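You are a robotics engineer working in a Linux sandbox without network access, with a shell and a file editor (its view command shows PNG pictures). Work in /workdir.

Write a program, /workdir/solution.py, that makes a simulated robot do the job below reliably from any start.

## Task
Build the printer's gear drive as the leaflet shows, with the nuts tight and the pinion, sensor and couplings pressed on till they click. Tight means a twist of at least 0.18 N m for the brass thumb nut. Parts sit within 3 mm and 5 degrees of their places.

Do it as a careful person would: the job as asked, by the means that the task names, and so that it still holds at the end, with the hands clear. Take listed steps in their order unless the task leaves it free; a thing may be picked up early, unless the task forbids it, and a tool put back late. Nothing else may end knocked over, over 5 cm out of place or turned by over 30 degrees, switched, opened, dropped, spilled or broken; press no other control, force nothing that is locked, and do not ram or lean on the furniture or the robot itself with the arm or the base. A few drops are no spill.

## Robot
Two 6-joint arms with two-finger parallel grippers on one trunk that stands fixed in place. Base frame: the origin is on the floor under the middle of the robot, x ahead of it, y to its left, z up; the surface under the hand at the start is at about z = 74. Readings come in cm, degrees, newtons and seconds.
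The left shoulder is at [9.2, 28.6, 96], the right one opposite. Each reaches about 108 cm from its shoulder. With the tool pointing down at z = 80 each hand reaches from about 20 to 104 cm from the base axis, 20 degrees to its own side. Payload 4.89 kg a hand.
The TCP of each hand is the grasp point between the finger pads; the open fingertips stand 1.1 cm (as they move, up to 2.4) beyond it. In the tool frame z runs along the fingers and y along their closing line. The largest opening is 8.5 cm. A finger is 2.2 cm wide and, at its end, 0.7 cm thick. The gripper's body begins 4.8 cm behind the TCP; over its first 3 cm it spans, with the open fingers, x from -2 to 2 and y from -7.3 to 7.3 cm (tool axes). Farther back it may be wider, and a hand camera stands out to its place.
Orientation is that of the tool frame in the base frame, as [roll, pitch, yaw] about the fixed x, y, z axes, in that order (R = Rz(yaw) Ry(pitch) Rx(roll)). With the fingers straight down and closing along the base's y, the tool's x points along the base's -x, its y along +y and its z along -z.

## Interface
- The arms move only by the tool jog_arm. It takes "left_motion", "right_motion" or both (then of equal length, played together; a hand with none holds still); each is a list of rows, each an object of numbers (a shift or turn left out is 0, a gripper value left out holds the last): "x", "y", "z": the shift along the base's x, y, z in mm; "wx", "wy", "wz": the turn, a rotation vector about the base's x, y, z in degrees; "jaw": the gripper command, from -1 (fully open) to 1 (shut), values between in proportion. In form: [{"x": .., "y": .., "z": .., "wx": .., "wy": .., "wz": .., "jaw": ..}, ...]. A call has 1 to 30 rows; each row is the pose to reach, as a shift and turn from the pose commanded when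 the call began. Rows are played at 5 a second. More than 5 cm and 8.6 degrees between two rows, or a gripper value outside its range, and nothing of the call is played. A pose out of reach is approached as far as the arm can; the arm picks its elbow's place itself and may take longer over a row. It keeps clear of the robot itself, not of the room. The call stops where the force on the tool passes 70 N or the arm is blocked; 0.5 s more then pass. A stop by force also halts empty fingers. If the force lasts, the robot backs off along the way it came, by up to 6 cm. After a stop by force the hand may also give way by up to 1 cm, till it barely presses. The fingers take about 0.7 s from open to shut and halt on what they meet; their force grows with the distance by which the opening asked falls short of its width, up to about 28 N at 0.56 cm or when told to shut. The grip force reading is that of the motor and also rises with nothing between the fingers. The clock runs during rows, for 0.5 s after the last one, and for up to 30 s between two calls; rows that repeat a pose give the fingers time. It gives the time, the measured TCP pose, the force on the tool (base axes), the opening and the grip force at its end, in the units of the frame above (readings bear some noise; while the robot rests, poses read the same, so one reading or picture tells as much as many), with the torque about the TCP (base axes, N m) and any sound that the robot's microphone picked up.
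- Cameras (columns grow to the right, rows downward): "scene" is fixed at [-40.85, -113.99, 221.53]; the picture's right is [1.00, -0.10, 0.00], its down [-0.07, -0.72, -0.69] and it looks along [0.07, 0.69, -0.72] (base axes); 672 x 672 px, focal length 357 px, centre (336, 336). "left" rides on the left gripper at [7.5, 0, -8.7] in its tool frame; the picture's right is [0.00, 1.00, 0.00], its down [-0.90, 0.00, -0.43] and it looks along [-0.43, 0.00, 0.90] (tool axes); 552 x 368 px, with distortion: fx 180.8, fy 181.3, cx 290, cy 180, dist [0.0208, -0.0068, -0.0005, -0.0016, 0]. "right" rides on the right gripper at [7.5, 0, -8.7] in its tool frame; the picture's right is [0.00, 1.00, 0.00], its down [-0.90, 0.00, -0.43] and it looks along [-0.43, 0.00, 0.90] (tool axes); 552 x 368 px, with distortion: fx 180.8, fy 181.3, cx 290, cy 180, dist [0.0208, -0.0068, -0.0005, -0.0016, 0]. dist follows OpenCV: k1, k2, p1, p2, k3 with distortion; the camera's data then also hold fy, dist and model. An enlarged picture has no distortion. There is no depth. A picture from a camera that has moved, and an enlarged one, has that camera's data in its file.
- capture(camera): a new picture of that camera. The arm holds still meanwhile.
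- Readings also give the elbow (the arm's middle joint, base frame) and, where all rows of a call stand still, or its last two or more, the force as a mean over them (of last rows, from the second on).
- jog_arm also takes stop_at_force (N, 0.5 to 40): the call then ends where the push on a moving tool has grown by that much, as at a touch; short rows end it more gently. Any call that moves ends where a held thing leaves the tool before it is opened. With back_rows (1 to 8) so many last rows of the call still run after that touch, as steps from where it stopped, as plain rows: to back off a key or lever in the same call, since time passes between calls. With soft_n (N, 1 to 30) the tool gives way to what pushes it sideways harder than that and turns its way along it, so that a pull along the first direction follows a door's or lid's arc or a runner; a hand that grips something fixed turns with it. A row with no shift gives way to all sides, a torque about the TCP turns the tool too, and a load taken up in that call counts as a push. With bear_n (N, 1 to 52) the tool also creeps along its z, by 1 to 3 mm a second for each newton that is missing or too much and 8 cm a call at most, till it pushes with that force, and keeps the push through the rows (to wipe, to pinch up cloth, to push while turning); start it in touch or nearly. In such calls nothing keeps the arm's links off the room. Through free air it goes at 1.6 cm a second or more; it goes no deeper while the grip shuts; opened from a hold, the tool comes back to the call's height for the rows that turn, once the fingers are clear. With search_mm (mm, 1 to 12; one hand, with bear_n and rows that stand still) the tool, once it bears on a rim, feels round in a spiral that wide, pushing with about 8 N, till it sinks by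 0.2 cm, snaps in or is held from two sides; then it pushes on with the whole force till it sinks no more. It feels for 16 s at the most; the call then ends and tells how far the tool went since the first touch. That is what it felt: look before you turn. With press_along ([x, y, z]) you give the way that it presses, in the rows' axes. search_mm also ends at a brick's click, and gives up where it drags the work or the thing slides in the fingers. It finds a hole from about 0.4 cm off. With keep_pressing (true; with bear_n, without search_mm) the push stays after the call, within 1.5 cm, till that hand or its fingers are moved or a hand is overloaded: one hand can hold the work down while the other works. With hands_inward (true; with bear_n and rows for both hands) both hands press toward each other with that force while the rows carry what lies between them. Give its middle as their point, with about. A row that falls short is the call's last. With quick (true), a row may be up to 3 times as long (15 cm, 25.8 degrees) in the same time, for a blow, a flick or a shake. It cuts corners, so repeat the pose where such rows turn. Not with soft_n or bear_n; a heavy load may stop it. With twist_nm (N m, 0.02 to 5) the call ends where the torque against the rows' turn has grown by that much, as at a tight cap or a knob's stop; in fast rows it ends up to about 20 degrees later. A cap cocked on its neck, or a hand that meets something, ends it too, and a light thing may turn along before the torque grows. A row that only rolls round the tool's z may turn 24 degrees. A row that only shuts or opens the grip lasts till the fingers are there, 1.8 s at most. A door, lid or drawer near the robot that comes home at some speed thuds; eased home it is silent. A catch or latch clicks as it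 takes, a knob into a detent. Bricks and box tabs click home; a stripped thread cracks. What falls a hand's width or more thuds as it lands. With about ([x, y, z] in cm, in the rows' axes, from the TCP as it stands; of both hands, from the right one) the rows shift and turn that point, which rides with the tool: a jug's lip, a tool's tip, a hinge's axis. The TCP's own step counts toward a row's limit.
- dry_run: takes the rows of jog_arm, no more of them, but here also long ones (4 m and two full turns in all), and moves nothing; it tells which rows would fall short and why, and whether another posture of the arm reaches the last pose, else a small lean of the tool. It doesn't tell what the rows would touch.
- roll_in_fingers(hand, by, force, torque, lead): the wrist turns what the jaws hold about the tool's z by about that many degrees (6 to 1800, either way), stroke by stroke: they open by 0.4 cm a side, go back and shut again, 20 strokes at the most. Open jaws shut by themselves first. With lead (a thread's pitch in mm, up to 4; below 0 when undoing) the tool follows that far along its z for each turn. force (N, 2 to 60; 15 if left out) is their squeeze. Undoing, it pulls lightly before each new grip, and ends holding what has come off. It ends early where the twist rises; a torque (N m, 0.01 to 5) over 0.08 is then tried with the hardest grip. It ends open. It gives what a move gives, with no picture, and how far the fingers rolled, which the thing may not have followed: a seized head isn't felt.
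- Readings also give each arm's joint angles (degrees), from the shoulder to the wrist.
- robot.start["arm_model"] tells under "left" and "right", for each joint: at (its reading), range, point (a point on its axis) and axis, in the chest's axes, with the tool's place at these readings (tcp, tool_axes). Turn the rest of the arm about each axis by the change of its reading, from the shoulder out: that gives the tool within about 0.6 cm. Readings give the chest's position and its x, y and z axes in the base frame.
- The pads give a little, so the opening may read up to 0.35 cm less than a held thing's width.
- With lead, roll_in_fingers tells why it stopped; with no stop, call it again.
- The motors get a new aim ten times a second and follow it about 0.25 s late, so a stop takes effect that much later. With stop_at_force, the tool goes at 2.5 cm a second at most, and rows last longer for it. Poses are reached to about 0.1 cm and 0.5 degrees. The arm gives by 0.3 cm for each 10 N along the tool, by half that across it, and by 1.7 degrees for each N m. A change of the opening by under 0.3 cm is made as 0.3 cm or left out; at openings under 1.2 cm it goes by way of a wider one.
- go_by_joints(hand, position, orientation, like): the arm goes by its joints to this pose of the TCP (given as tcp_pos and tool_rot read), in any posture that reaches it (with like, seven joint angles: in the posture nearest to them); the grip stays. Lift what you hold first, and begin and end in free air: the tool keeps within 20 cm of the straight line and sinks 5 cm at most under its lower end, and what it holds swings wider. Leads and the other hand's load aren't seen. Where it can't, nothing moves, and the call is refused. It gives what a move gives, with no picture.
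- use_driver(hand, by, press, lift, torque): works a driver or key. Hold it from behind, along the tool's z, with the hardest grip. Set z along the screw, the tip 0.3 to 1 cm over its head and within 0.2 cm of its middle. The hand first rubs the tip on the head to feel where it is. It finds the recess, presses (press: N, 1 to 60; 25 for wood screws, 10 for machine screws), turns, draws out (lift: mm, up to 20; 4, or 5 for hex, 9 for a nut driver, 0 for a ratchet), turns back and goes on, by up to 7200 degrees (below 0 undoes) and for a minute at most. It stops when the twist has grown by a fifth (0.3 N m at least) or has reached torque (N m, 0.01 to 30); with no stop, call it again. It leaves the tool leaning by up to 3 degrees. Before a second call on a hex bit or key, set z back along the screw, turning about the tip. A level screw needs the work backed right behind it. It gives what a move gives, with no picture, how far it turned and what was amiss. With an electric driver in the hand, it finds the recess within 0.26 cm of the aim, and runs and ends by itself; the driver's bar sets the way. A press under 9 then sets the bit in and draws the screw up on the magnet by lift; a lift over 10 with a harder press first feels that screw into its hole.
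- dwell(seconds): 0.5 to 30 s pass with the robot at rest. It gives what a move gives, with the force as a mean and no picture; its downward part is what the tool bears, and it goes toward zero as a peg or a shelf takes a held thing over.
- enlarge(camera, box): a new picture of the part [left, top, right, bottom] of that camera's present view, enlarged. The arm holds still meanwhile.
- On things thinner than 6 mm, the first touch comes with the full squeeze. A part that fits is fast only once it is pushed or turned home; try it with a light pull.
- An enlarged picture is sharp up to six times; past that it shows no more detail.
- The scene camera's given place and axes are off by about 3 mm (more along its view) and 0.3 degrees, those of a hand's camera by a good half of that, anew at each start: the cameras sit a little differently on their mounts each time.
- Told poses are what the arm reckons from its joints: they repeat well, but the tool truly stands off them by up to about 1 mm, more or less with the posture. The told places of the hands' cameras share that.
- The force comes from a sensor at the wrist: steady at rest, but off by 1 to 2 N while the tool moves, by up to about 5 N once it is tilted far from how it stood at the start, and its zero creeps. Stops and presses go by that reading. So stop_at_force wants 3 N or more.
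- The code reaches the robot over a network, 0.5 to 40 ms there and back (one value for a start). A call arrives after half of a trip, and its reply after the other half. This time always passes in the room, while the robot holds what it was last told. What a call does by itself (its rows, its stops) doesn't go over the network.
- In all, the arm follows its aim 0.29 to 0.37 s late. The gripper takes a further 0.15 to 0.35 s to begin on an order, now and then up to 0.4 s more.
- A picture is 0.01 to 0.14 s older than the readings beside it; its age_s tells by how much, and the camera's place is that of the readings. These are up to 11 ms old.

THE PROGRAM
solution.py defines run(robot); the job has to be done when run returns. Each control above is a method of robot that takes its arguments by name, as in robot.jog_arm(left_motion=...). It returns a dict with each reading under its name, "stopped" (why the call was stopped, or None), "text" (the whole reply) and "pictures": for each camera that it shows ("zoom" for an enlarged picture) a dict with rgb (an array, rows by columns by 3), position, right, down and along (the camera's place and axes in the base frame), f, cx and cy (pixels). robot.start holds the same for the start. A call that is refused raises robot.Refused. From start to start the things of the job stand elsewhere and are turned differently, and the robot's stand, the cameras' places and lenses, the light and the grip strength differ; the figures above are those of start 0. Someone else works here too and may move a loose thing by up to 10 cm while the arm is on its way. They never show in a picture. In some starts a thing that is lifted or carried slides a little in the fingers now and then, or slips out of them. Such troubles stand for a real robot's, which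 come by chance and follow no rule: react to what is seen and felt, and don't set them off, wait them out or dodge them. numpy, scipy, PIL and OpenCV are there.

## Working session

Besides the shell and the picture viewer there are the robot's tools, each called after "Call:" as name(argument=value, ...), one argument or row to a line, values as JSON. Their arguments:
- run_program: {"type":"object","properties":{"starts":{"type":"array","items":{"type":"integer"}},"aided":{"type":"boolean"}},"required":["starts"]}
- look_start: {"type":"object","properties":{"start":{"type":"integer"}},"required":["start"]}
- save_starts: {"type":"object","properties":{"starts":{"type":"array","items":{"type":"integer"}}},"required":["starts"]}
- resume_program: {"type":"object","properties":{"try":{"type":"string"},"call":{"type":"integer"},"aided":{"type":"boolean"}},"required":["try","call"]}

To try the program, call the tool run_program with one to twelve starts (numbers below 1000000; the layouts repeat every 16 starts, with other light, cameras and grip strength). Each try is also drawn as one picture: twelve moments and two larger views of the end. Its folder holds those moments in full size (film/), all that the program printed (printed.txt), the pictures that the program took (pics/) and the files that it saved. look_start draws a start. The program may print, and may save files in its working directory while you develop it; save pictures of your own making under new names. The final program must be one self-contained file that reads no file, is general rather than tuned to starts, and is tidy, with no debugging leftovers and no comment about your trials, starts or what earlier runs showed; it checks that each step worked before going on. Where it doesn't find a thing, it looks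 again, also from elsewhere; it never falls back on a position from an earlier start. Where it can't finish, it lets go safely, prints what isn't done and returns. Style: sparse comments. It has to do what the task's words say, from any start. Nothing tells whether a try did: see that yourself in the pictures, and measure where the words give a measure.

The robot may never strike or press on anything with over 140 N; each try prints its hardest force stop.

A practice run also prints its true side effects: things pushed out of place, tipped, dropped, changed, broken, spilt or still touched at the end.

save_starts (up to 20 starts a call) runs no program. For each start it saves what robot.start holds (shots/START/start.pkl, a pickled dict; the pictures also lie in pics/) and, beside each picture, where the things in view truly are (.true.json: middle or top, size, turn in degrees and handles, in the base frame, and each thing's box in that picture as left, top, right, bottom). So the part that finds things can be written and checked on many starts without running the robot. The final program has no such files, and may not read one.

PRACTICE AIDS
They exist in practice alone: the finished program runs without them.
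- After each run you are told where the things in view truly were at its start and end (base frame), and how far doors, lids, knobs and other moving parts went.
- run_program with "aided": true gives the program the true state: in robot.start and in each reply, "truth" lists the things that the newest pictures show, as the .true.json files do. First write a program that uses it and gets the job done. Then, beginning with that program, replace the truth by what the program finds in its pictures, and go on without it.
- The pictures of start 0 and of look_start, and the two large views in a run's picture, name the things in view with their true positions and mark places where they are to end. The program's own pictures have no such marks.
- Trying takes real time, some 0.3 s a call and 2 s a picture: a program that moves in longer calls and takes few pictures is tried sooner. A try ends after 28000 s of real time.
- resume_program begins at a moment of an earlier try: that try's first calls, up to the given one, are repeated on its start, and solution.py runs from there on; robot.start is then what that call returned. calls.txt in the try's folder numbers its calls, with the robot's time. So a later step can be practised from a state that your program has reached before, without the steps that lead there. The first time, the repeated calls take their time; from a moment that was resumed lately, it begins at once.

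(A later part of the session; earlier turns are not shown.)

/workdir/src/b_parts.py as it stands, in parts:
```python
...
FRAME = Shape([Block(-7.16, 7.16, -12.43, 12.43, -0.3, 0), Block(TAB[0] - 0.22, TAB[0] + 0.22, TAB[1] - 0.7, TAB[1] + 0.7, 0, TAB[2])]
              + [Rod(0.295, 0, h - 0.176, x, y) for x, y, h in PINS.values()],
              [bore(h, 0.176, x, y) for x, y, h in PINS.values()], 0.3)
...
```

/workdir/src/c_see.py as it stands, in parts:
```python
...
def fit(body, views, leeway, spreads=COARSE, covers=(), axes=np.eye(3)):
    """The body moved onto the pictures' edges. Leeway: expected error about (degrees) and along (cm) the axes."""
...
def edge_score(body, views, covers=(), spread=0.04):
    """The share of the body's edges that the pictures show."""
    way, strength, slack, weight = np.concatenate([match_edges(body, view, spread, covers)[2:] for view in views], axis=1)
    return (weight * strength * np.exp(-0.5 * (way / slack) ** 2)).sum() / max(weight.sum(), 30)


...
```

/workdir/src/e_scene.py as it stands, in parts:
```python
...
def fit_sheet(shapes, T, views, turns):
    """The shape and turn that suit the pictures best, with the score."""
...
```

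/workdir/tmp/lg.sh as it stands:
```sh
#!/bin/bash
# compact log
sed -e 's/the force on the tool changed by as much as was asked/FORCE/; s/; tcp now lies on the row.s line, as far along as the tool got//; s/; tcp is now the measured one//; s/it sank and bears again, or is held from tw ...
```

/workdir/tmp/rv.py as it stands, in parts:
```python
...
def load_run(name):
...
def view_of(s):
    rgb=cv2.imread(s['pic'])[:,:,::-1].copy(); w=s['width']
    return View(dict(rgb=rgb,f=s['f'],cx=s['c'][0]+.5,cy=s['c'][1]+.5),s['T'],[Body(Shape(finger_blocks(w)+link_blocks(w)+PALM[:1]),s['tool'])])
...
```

View /workdir/tmp/m0.png

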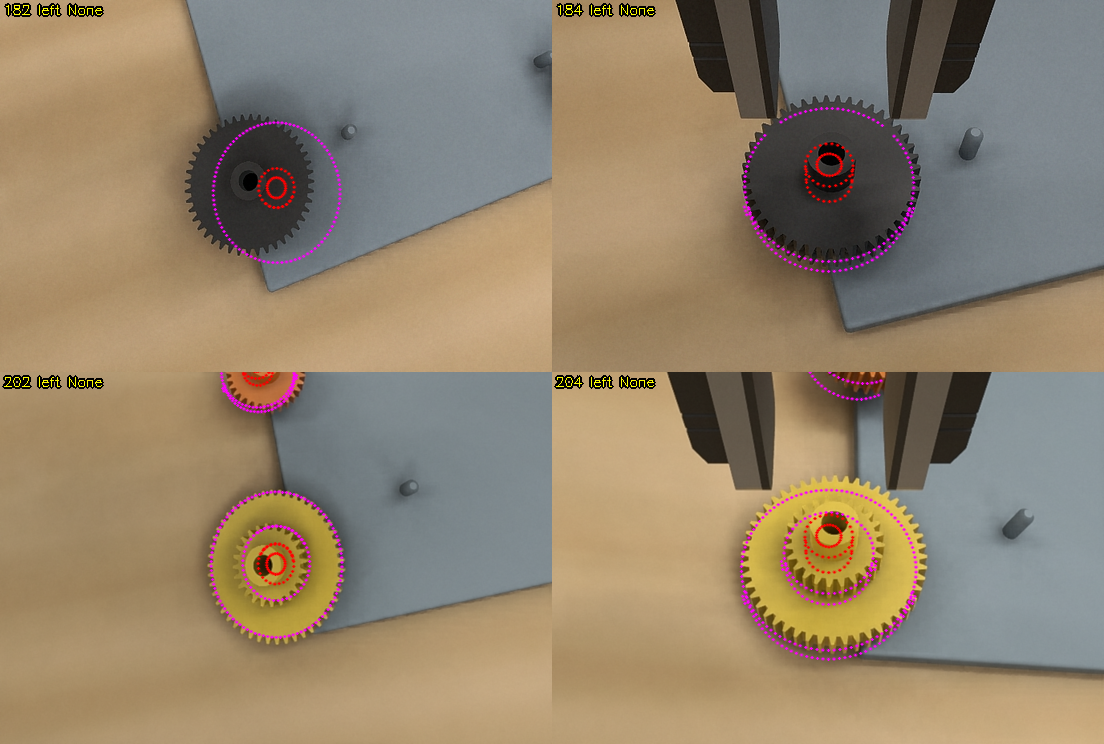

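```bash
cd /workdir/tmp && python3 rv.py 015_start45 20 22 24 && cat > t20.py <<'EOF'
from rv import *
for r in sorted(glob.glob('/workdir/runs/015*')):
    st=load_run(os.path.basename(r)); out=[]
    for s in st[8:14]:
        if s['frame'] is None: continue
        v=view_of(s); sc,b=fit_sheet([FRAME],s['frame'],[v],(0,)); out.append(f"{sc:.2f}/{edge_score(fit(b,[v],(.05,.05,2,.3,.3,.2)),[v],spread=.1):.2f}")
    print(r[-7:],out)
EOF
python3 t20.py; cd ..; tmp/lg.sh 015_start23 | sed -n '/== sensor/,/== pinion/p' | cut -c1-250 | grep -v "review\|frame"; tmp/lg.sh 015_start22 | sed -n '/== relay/,/== sleeve/p' | cut -c1-250 | grep -v "frame"
```

```text
start19 ['0.76/0.80', '0.78/0.80', '0.80/0.82', '0.79/0.85', '0.80/0.81', '0.75/0.81']
start20 ['0.79/0.81', '0.80/0.79', '0.83/0.83', '0.79/0.83', '0.74/0.80', '0.70/0.80']
start21 ['0.78/0.79', '0.79/0.79', '0.80/0.80', '0.83/0.83', '0.79/0.80', '0.79/0.80']
start22 ['0.82/0.82', '0.80/0.80', '0.82/0.82', '0.77/0.79', '0.75/0.76', '0.71/0.78']
start23 ['0.82/0.83', '0.82/0.82', '0.82/0.82', '0.78/0.78', '0.76/0.77', '0.72/0.78']
start25 ['0.58/0.81', '0.68/0.80', '0.70/0.83', '0.73/0.81', '0.78/0.81', '0.69/0.80']
start26 ['0.64/0.79', '0.56/0.76', '0.63/0.82', '0.81/0.82', '0.80/0.80', '0.81/0.82']
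start27 ['0.75/0.80', '0.77/0.81', '0.70/0.81', '0.84/0.84', '0.80/0.80', '0.81/0.81']
start30 ['0.78/0.78', '0.78/0.79', '0.81/0.81', '0.75/0.82', '0.80/0.81', '0.72/0.81']
start31 ['0.75/0.76', '0.78/0.79', '0.78/0.79', '0.81/0.83', '0.80/0.81', '0.80/0.82']
start45 ['0.35/0.60', '0.39/0.41', '0.37/0.37', '0.85/0.85', '0.00/0.00', '0.74/0.75']
start48 ['0.50/0.83', '0.57/0.84', '0.50/0.82', '0.82/0.83', '0.80/0.80', '0.79/0.80']
[41 77s] == sensor tab
[41 77s] plan ('right', 'stand', 'cost 7.61 w 2.6 tilt 44 lean 45 tip [-0.59, 0.0, 1.01]')
[43 81s] examine 1 sensor [72.98, -34.47, 75.1] tilt 93 sc 0.70
[43 81s] plan ('right', 'stand', 'cost 8.01 w 2.6 tilt 48 lean 45 tip [-0.59, 0.0, 1.01]')
[44 85s] right {} [77.13, -32.51, 81.14] F [-1.6, -1.3, -1.1] Tz -0.09 w 3.61 right hand out of reach, approached as far as the arm can: row 10 (row 10: joint 3 at its end (1 is at the shoulder); short by 1.0 cm and 0.0 degrees)
[44 85s] !! travel the arm was stopped on its way
[46 89s] found sensor [72.98, -34.47, 75.1] tilt 93 sc 0.70 missing 0
[46 89s] plan ('right', 'stand', 'cost 8.27 w 2.6 tilt 48 lean 45 tip [-0.59, 0.0, 1.01]')
[48 93s] examine 1 sensor [72.97, -34.45, 75.01] tilt 93 sc 0.72
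[48 93s] plan ('right', 'stand', 'cost 8.42 w 2.6 tilt 48 lean 45 tip [-0.69, 0.0, 1.12]')
[49 97s] right {} [77.19, -32.57, 81.24] F [-1.4, -1.2, -1.1] Tz -0.08 w 3.61 right hand out of reach, approached as far as the arm can: row 10 (row 10: joint 3 at its end (1 is at the shoulder); short by 1.1 cm and 0.0 degrees)
[49 97s] !! travel the arm was stopped on its way
[51 101s] found sensor [72.97, -34.45, 75.01] tilt 93 sc 0.72 missing 0
[51 101s] plan ('right', 'stand', 'cost 8.61 w 2.6 tilt 48 lean 45 tip [-0.59, 0.0, 1.01]')
[53 105s] examine 1 sensor [72.96, -34.5, 75.0] tilt 93 sc 0.68
[53 105s] plan ('right', 'stand', 'cost 8.61 w 2.6 tilt 48 lean 45 tip [-0.59, 0.0, 1.01]')
[55 110s] examine 2 sensor [72.99, -34.47, 75.2] tilt 90 sc 0.63
[55 110s] plan ('right', 'stand', 'cost 7.79 w 2.6 tilt 45 lean 45 tip [-0.37, 0.0, 1.22]')
[57 116s] right {'stop_at_force': 6} [74.66, -33.8, 77.22] F [-0.9, -1.4, -0.7] Tz -0.13 w 3.57 
[61 124s] load w 2.58 [-0.0, 0.01, 0.1] [0.2, 13.0, -0.0]
[63 128s] right {'stop_at_force': 3} [64.23, -1.09, 76.92] F [0.6, 2.8, 1.2] Tz -0.13 w 2.58 FORCE
[65 131s] released [-16.01, -3.83, -2.98] tilt 13
[65 131s] found sensor [66.07, 0.02, 75.09] tilt 13 sc 0.60 missing 0
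[65 131s] plan ('left', 'seat', 'cost 1.63 w 1.2 tilt 13 lean 0 tip [-0.0, -0.6, 0.8]')
[67 134s] examine 1 sensor [66.06, -0.07, 75.1] tilt 5 sc 0.72
[67 134s] plan ('left', 'seat', 'cost 1.59 w 1.2 tilt 5 lean 0 tip [0.0, 0.0, 0.9]')
[70 144s] examine 2 sensor [66.03, -0.03, 75.1] tilt 0 sc 0.69
[70 144s] plan ('left', 'seat', 'cost 1.09 w 1.2 tilt 0 lean 0 tip [-0.0, -0.9, 0.9]')
[72 150s] left {'stop_at_force': 6} [65.55, 0.78, 77.25] F [0.0, 0.0, 0.4] Tz 0.01 w 2.2 
[76 157s] load w 1.22 [-0.03, 0.0, -0.08] [0.0, 0.4, -0.0]
[78 169s] left SEARCH [86.83, 6.08, 80.35] F [-0.2, -0.6, 0.7] Tz 0.03 w 1.22 went [-0.11, 0.12, 0.0] | SANK
[79 170s] left {'bear_n': 14} [86.83, 6.11, 80.28] F [-3.3, 1.6, 13.4] Tz -0.03 w 1.22 
[80 172s] left {'bear_n': 19} [86.8, 6.11, 80.23] F [-4.4, 1.8, 19.1] Tz -0.05 w 1.22 heard: snap
[82 176s] released [5.0, 1.47, 0.06] tilt 2
[84 179s] verified sensor 0.66 absent [('pinion', 0.33)]
[84 179s] == pinion pinion
[308 639s] == relay relay
[308 639s] plan ('left', 'seat', 'cost 1.11 w 1.2 tilt 3 lean 0 tip [0.0, 0.0, 1.9]')
[310 642s] examine 1 relay [81.38, 24.4, 75.95] tilt 0 sc 0.87
[310 642s] plan ('left', 'seat', 'cost 1.04 w 1.2 tilt 0 lean 0 tip [0.0, 0.0, 1.9]')
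[312 644s] examine 2 relay [81.41, 24.4, 75.95] tilt 0 sc 0.77
[312 644s] plan ('left', 'seat', 'cost 1.04 w 1.2 tilt 0 lean 0 tip [0.0, 0.0, 1.9]')
[314 649s] left {'stop_at_force': 6} [81.41, 24.39, 78.92] F [0.9, -0.2, 0.2] Tz -0.01 w 2.21 
[316 652s] left {} [84.02, 25.43, 81.72] F [0.0, -0.7, 0.4] Tz -0.02 w 0.0 the held thing left the tool
[316 652s] !! pick it slipped out of the fingers
[318 654s] review []
[320 656s] found relay [84.56, 25.81, 76.07] tilt 34 sc 0.80 missing 0
[320 656s] plan ('left', 'seat', 'cost 3.22 w 1.2 tilt 29 lean 7 tip [0.05, 0.0, 2.07]')
[322 659s] examine 1 relay [84.58, 25.83, 76.09] tilt 33 sc 0.82
[322 659s] plan ('left', 'seat', 'cost 3.07 w 1.2 tilt 26 lean 7 tip [0.05, 0.0, 2.07]')
[323 662s] left {} [87.14, 27.59, 83.7] F [2.4, 0.0, 2.0] Tz -0.11 w 2.23 left hand out of reach, approached as far as the arm can: row 8 (row 8: joint 3 at its end (1 is at the shoulder); short by 1.0 cm and 0.0 degrees)
[323 662s] !! travel the arm was stopped on its way
[325 665s] review []
[325 665s] found relay [84.58, 25.83, 76.09] tilt 33 sc 0.82 missing 0
[325 665s] plan ('left', 'seat', 'cost 2.98 w 1.2 tilt 27 lean 7 tip [0.05, 0.0, 2.07]')
[327 668s] examine 1 relay [84.57, 25.83, 76.12] tilt 32 sc 0.81
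[327 668s] plan ('left', 'seat', 'cost 2.92 w 1.2 tilt 26 lean 7 tip [0.05, 0.0, 2.07]')
[329 671s] examine 2 relay [84.59, 25.83, 76.15] tilt 33 sc 0.79
[329 671s] plan ('left', 'seat', 'cost 3.21 w 1.2 tilt 27 lean 7 tip [0.04, 0.0, 2.17]')
[331 677s] left {'stop_at_force': 6} [85.98, 26.67, 79.01] F [3.6, 0.0, 1.9] Tz -0.15 w 2.16 
[335 684s] load w 1.2 [0.03, 0.0, 0.1] [0.1, 1.1, -0.0]
[337 692s] left SEARCH [80.76, 10.7, 81.76] F [1.2, -1.0, 0.8] Tz 0.0 w 1.2 went [-0.1, 0.02, 0.0] | SANK
[339 695s] released [-0.82, 6.94, 0.12] tilt 1
[341 698s] verified relay 0.8 absent [('sleeve', 0.16)]
[341 698s] == sleeve left stud
```

View /workdir/tmp/m0.png

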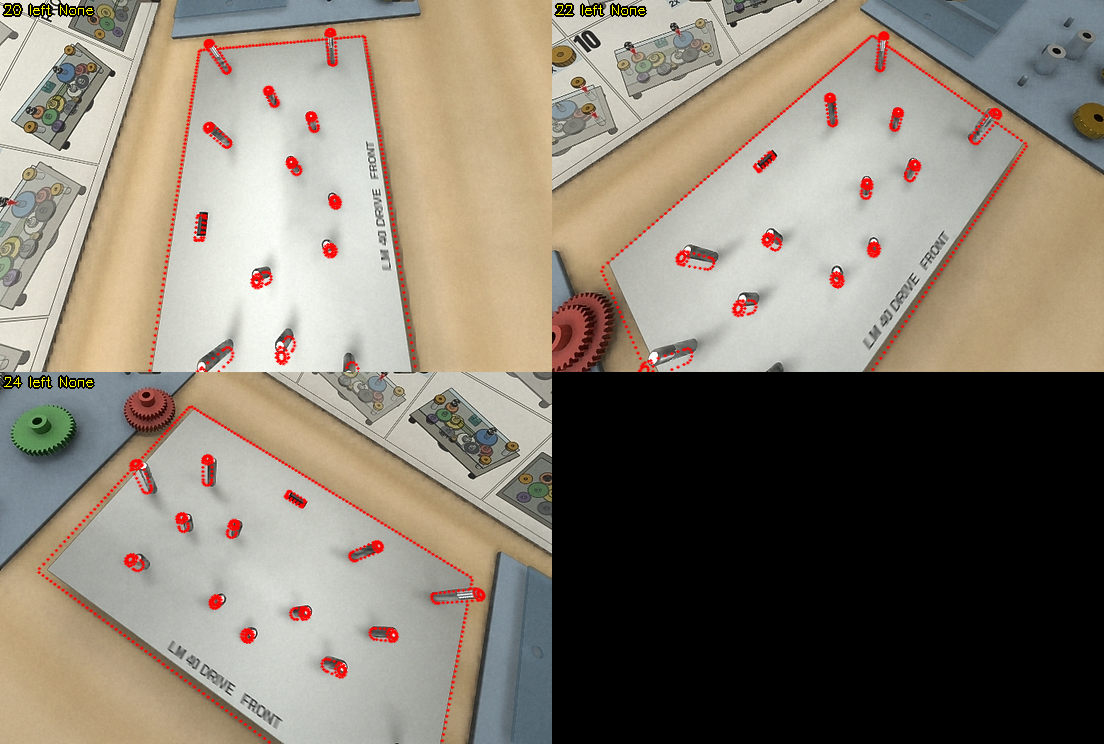

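```bash
cd /workdir; wc -l src/*.py; cat src/a_geo.py src/b_parts.py
```

```text
  207 src/a_geo.py
  104 src/b_parts.py
  175 src/c_see.py
  136 src/d_hand.py
  300 src/e_scene.py
  201 src/f_plan.py
  414 src/g_build.py
 1537 total
"""Builds the printer's gear drive. Lengths are in cm, poses are 4x4 matrices in the base frame."""
import functools
import itertools
import re
from collections import namedtuple

import cv2
import numpy as np
from scipy.spatial.transform import Rotation

X, Y, Z = np.eye(3)


def unit(v):
    return v / (np.linalg.norm(v, axis=-1, keepdims=True) + 1e-12)


def dot(a, b):
    return (a * b).sum(-1)


def turn(axis, degrees):
    return cv2.Rodrigues(np.radians(degrees) * np.asarray(axis, float))[0]


def rotvec(R):
    return Rotation.from_matrix(R).as_rotvec(degrees=True)


def angle(a, b):
    return np.degrees(np.arccos(np.clip(dot(unit(a), unit(b)), -1, 1)))


def turned(A, B):
    return np.degrees(np.arccos(np.clip(((A[..., :3, :3] * B[..., :3, :3]).sum((-1, -2)) - 1) / 2, -1, 1)))


def swing(a, b):
    """The least turn that takes direction a to direction b."""
    axis = np.cross(a, b)
    if np.linalg.norm(axis) < 1e-6:
        axis = np.cross(a, X if abs(a[0]) < 0.9 else Y)
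    return turn(unit(axis), angle(a, b))


def pose(R=np.eye(3), p=(0, 0, 0)):
    T = np.eye(4)
    T[:3, :3], T[:3, 3] = R, p
    return T


def inv(T):
    return pose(T[:3, :3].T, -T[:3, :3].T @ T[:3, 3])


def apply(T, points):
    return np.asarray(points, float) @ T[:3, :3].T + T[:3, 3]


def shifted(T, by):
    return pose(T[:3, :3], T[:3, 3] + by)


def nudged(T, step, pivot):
    """T turned about the pivot by step[:3] (radians) and shifted by step[3:]."""
    R = cv2.Rodrigues(np.array(step[:3], float))[0]
    return pose(R, pivot - R @ pivot + step[3:]) @ T


def spaced(a, b, gap):
    n = max(1, int(np.ceil(abs(b - a) / gap)))
    return a + (b - a) * (np.arange(n) + 0.5) / n


def circle(n):
    a = (np.arange(n) + 0.5) * 2 * np.pi / n
    return np.c_[np.cos(a), np.sin(a), np.zeros(n)]


class Rod:
    """An upright cylinder, with or without teeth."""

    def __init__(self, r, z0, z1, x=0.0, y=0.0, teeth=False, sharp=True):
        self.r, self.z0, self.z1, self.teeth, self.sharp = r, z0, z1, teeth, sharp
        self.middle = np.array([x, y, (z0 + z1) / 2])
        self.half = np.array([r, r, (z1 - z0) / 2])

    def distance(self, points):
        d = points - self.middle
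        a, b = np.hypot(d[:, 0], d[:, 1]) - self.r, np.abs(d[:, 2]) - self.half[2]
        return np.hypot(np.maximum(a, 0), np.maximum(b, 0)) + np.minimum(np.maximum(a, b), 0)

    def hides(self, points, eye, grow):
        p, d = points - self.middle, eye - points + 1e-9
        r, h = self.r + grow - 0.1 * self.teeth, self.half[2] + grow
        a, b = (d[:, :2] ** 2).sum(1), (p[:, :2] * d[:, :2]).sum(1)
        disc = b * b - a * ((p[:, :2] ** 2).sum(1) - r * r)
        root = np.sqrt(np.maximum(disc, 0))
        t0, t1 = (-h - p[:, 2]) / d[:, 2], (h - p[:, 2]) / d[:, 2]
        near = np.maximum(np.maximum((-b - root) / a, np.minimum(t0, t1)), 0)
        return (disc > 0) & (near < np.minimum(np.minimum((root - b) / a, np.maximum(t0, t1)), 1))

    def corners(self, gap=0.3):
        rim = circle(max(12, int(6.3 * self.r / gap))) * self.r + self.middle
        return np.r_[rim - Z * self.half[2], rim + Z * self.half[2]]

    def surface(self, gap):
        rings = [(self.r, z) for z in np.linspace(-1, 1, int(2 * self.half[2] / gap) + 2)]
        rings += [(r, z) for r in np.arange(self.r - gap, 0, -gap) for z in (-1, 1)]
        return np.concatenate([circle(int(6.3 * r / gap) + 3) * r + self.middle + Z * z * self.half[2] for r, z in rings])

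    def edges(self, eye, gap):
        if not self.sharp:
            return np.zeros((0, 7))
        out = [ring_edges(self.middle + Z * self.half[2] * side, self.r - 0.09 * self.teeth, gap, self.teeth) for side in (-1, 1)]
        away = (eye - self.middle) * [1, 1, 0]
        reach = np.linalg.norm(away)
        if reach > 1.5 * self.r:
            for side in (-1, 1):
                p = self.middle + turn(Z, side * np.degrees(np.arccos(self.r / reach))) @ away * self.r / reach
                steep = reach / np.linalg.norm(eye - self.middle)
                out.append(line_edges(p - Z * self.half[2], p + Z * self.half[2], gap / steep, self.teeth))
        return np.concatenate(out)


class Block:
    def __init__(self, x0, x1, y0, y1, z0, z1):
        self.middle = np.array([x0 + x1, y0 + y1, z0 + z1]) / 2
        self.half = np.abs([x1 - x0, y1 - y0, z1 - z0]) / 2

    def distance(self, points):
        d = np.abs(points - self.middle) - self.half
        return np.sqrt((np.maximum(d, 0) ** 2).sum(1)) + np.minimum(d.max(1), 0)

    def hides(self, points, eye, grow):
        p, d = points - self.middle, eye - points + 1e-9
        t0, t1 = (-self.half - grow - p) / d, (self.half + grow - p) / d
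        return np.maximum(np.minimum(t0, t1).max(1), 0) < np.minimum(np.maximum(t0, t1).min(1), 1)

    def corners(self):
        return np.array(list(itertools.product((-1, 1), repeat=3))) * self.half + self.middle

    def surface(self, gap):
        axes = [np.linspace(-1, 1, int(2 * h / gap) + 2) for h in self.half]
        grid = np.stack(np.meshgrid(*axes), -1).reshape(-1, 3)
        return grid[np.abs(grid).max(1) == 1] * self.half + self.middle

    def edges(self, eye, gap):
        c = self.corners()
        return np.concatenate([line_edges(c[i], c[i | bit], gap) for i in range(8) for bit in (1, 2, 4) if not i & bit])


def ring_edges(middle, r, gap, toothed=False):
    """Edge samples are rows of point, direction and whether the edge is toothed."""
    c = circle(max(12, int(6.3 * r / gap)))
    return np.c_[c * r + middle, -c[:, 1], c[:, 0], c[:, 2], np.full(len(c), float(toothed))]


def line_edges(a, b, gap, toothed=False):
    a, b = np.array(a, float), np.array(b, float)
    t = spaced(0, 1, gap / np.linalg.norm(b - a))[:, None]
    return np.c_[a + t * (b - a), np.tile(unit(b - a), (len(t), 1)), np.full(len(t), float(toothed))]


class Shape:
    """Solids, with the marks (bores, holes, slots) that show on them."""

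    def __init__(self, solids, marks=(), gap=0.15):
        self.solids, self.marks, self.gap = solids, list(marks), gap
        self.corners = np.concatenate([s.corners() for s in solids] or [edges[:, :3] for edges in marks])
        self.middle = (self.corners.min(0) + self.corners.max(0)) / 2
        self.radius = np.linalg.norm(self.corners - self.middle, axis=1).max()
        self.height = self.corners[:, 2].max()


class Body:
    def __init__(self, shape, T):
        self.shape, self.T = shape, T

    @property
    def middle(self):
        return apply(self.T, self.shape.middle)

    @property
    def axis(self):
        return self.T[:3, 2]

    def corners(self):
        return apply(self.T, self.shape.corners)

    def distance(self, points):
        local = apply(inv(self.T), points)
        return np.min([s.distance(local) for s in self.shape.solids], axis=0)

    def hides(self, points, eye, grow):
        back = inv(self.T)
        local, eye = apply(back, points), apply(back, eye)
        return sum((s.hides(local, eye, grow) for s in self.shape.solids), np.zeros(len(points))) > 0

    def edges(self, eye, covers=()):
        local_eye = apply(inv(self.T), eye)
        e = np.concatenate([s.edges(local_eye, self.shape.gap) for s in self.shape.solids] + self.shape.marks)
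        points = apply(self.T, e[:, :3])
        seen = ~self.hides(points, eye, -0.012)
        for other in covers:
            seen &= ~other.hides(points, eye, 0.06)
        return points[seen], e[seen, 3:6] @ self.T[:3, :3].T, e[seen, 6] > 0


# The frame: x to its back, y to its left, z up from the plate. Pins are (x, y, height).
TABLE = 74.0
PLATE = TABLE + 3.0
PINS = {
    "pinion": (-3.79, 0.0, 1.39), "idler": (-3.34, 2.56, 2.57), "main": (-1.33, -2.07, 2.57),
    "drum": (3.8, -4.08, 4.07), "step": (0.27, -7.04, 2.57), "bridge": (-2.68, -4.97, 2.57),
    "reduction": (0.62, 4.0, 2.57), "clutch": (-4.03, 7.79, 2.57), "fuser": (2.71, 7.51, 4.07),
    "relay": (-0.74, 6.91, 2.57), "left stud": (0.0, 10.6, 4.47), "back stud": (4.4, -10.22, 4.47),
    "front stud": (-4.4, -10.22, 4.47),
}
STUDS = ("left stud", "back stud", "front stud")
SHAFTS = ("fuser", "drum")
TAB = (5.05, 1.39, 0.43)
PLACES = {**PINS, "tab": TAB, "studs": (0.0, 0.0, 4.47)}
LOWER, UPPER, GEAR_TOP = (0.0, 0.85), (0.95, 1.75), 2.7
SLEEVE_TOP, COVER_TOP = 2.8, 3.1
SEAT_HEIGHTS = {"cover": SLEEVE_TOP, "nut": COVER_TOP, "coupling": 3.15}
PRESSED = ("sensor", "pinion", "coupling")
GEARS = ("idler", "main", "drum", "step", "bridge", "reduction", "clutch", "fuser", "relay")
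STEPS = ([("sensor", "tab"), ("pinion", "pinion")] + [(name, name) for name in GEARS] + [("sleeve", stud) for stud in STUDS]
         + [("cover", "studs")] + [("nut", stud) for stud in STUDS] + [("coupling", shaft) for shaft in SHAFTS])
SPINS = np.array([pose(turn(Z, degrees)) for degrees in range(0, 360, 15)])


def bore(z, r=0.31, x=0.0, y=0.0):
    return ring_edges(np.array([x, y, z]), r, 0.07)


def outline(half_x, half_y, z):
    c = [(-half_x, -half_y, z), (half_x, -half_y, z), (half_x, half_y, z), (-half_x, half_y, z)]
    return [line_edges(c[i - 1], c[i], 0.12) for i in range(4)]


class Kind(Shape):
    """A kind of part: its colour, the range of its brightness against the wood's, and how many the drive has."""

    def __init__(self, name, colour, solids, marks, gap=0.15, count=1, shade=(-9, 9), reversible=False):
        super().__init__(solids, marks, gap)
        self.name, self.colour, self.count, self.shade, self.reversible = name, colour, count, shade, reversible
        self.least_score = 0.45 if colour in ("grey", "yellow") else 0.3
        self.round = isinstance(solids[0], Rod)
        self.coloured = Shape(solids[1:] if name == "cover" else solids)
        self.skin = np.concatenate([s.surface(0.5) for s in solids])
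        self.spins = SPINS[::1 if self.round else 24 if name == "cover" else 12]
        self.flip = pose(turn(X, 180), Z * self.height)
        self.ends = np.array([np.eye(4), self.flip][:1 + reversible])
        self.attitudes = self.families()
        self.centre = np.average([s.middle for s in solids], axis=0, weights=[s.half.prod() for s in solids])
        self.lowest = min(self.lift(family[0]) for family in self.attitudes)

    def families(self):
        """The ways it may lie, each with its turns about the vertical."""
        if self.name == "cover":
            return [[turn(Z, yaw) for yaw in range(0, 360, 6)]]
        if not self.round:
            faces = [turn(X, 90)] + [turn(Y, tilt) for tilt in (0, 70, 90, 110, 180)]
            return [[turn(Z, yaw) @ face for yaw in range(0, 360, 15)] for face in faces]
        tilts = range(0, 91 if self.reversible else 181, 15)
        return [[turn(axis, tilt) for axis in circle(max(1, round(24 * np.sin(np.radians(tilt)))))] for tilt in tilts]

    def lift(self, R):
        return ((self.centre - self.corners) @ R[2]).max()

    def odds(self, R):
        """How likely it is to rest this way."""
        if R[2, 2] > 0.993:
            return 1.0
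        return np.exp((self.lowest - self.lift(R)) / 2.5) * (0.92 if R[2, 2] > -0.5 else 0.8)


def gear(name, colour, lower=None, upper=None, foot=None, **more):
    solids = [Rod(lower, *LOWER, teeth=True) if lower else Rod(foot or 0.6, 0, UPPER[0])]
    if upper:
        solids.append(Rod(upper, *UPPER, teeth=True))
    solids.append(Rod(0.6, UPPER[1] if upper else LOWER[1], GEAR_TOP))
    return Kind(name, colour, solids, [bore(0), bore(GEAR_TOP)], reversible=not (lower or foot), **more)


KINDS = {kind.name: kind for kind in (
    gear("main", "grey", 2.5, 1.09, shade=(-0.25, 9)), gear("idler", "grey", 1.91, shade=(-1.2, 0)),
    gear("bridge", "grey", None, 2.32, shade=(-9, -0.4)), gear("step", "red", 2.11, 1.42), gear("drum", "blue", 2.7),
    gear("reduction", "yellow", 2.5, 1.27), gear("relay", "green", None, 2.08), gear("fuser", "orange", None, 1.6),
    gear("clutch", "purple", None, 1.52, 1.1),
    Kind("pinion", "yellow", [Rod(0.89, 0, 0.82, teeth=True), Rod(0.6, 0.82, 2.2)], [bore(0), bore(2.2)], 0.12),
    Kind("sensor", "teal", [Block(-0.6, 0.6, -1.3, 1.3, 0, 1.42), Block(-0.6, 0.6, -1.3, -0.41, 1.42, 2.2),
                            Block(-0.6, 0.6, 0.41, 1.3, 1.42, 2.2)], outline(0.25, 0.7, 0)),
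    Kind("sleeve", "grey", [Rod(0.705, 0, SLEEVE_TOP)], [bore(0, 0.325), bore(SLEEVE_TOP, 0.325)], 0.12, 3, (-0.8, 9), True),
    Kind("nut", "yellow", [Rod(0.7, 0, 0.48), Rod(1.32, 0.48, 1.5)], [bore(0, 0.33), bore(1.5, 0.33)], 0.12, 3),
    Kind("coupling", "grey", [Rod(0.9, 0, 1.4), Rod(0.6, 1.4, 1.7, sharp=False)], [bore(0)], 0.12, 2, (-9, -0.35)),
    Kind("cover", "green", [Block(-6, 6, -11.8, 11.8, 0, 0.3), Block(-1.41, -0.81, -2.6, 2.6, 0.3, 2.3)],
         [bore(0.3, 0.36, *PINS[name][:2]) for name in STUDS + SHAFTS], 0.3),
)}
FRAME = Shape([Block(-7.16, 7.16, -12.43, 12.43, -0.3, 0), Block(TAB[0] - 0.22, TAB[0] + 0.22, TAB[1] - 0.7, TAB[1] + 0.7, 0, TAB[2])]
              + [Rod(0.295, 0, h - 0.176, x, y) for x, y, h in PINS.values()],
              [bore(h, 0.176, x, y) for x, y, h in PINS.values()], 0.3)
FEET = Shape([Rod(0.9, TABLE - PLATE, -0.3, x, y) for x in (-6, 6) for y in (-11.3, 11.3)])
BOARD = Block(-12.5, 12.5, -13.5, 13.5, -0.6, 0)
BOARDS = (Shape([BOARD] + [Rod(0.25, 0, 1.2, x, y) for x in (-8.4, 0, 8.4) for y in (-8.83, 0, 8.83)], gap=0.3),
          Shape([BOARD] + [Rod(0.25, 0, 1.2, -4.25, y) for y in (1.6, 6.1, 10.6)]
                + [Block(0.1, 11.8, y - 0.38, y + 0.38, 0, 0.8) for y in (-7.05, 7.05)], gap=0.3))
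LEAFLET = Shape([Block(-0.3, 12, -21.3, 21.3, -4, 28.5)])
LEAFLET_LEAN = 20
```

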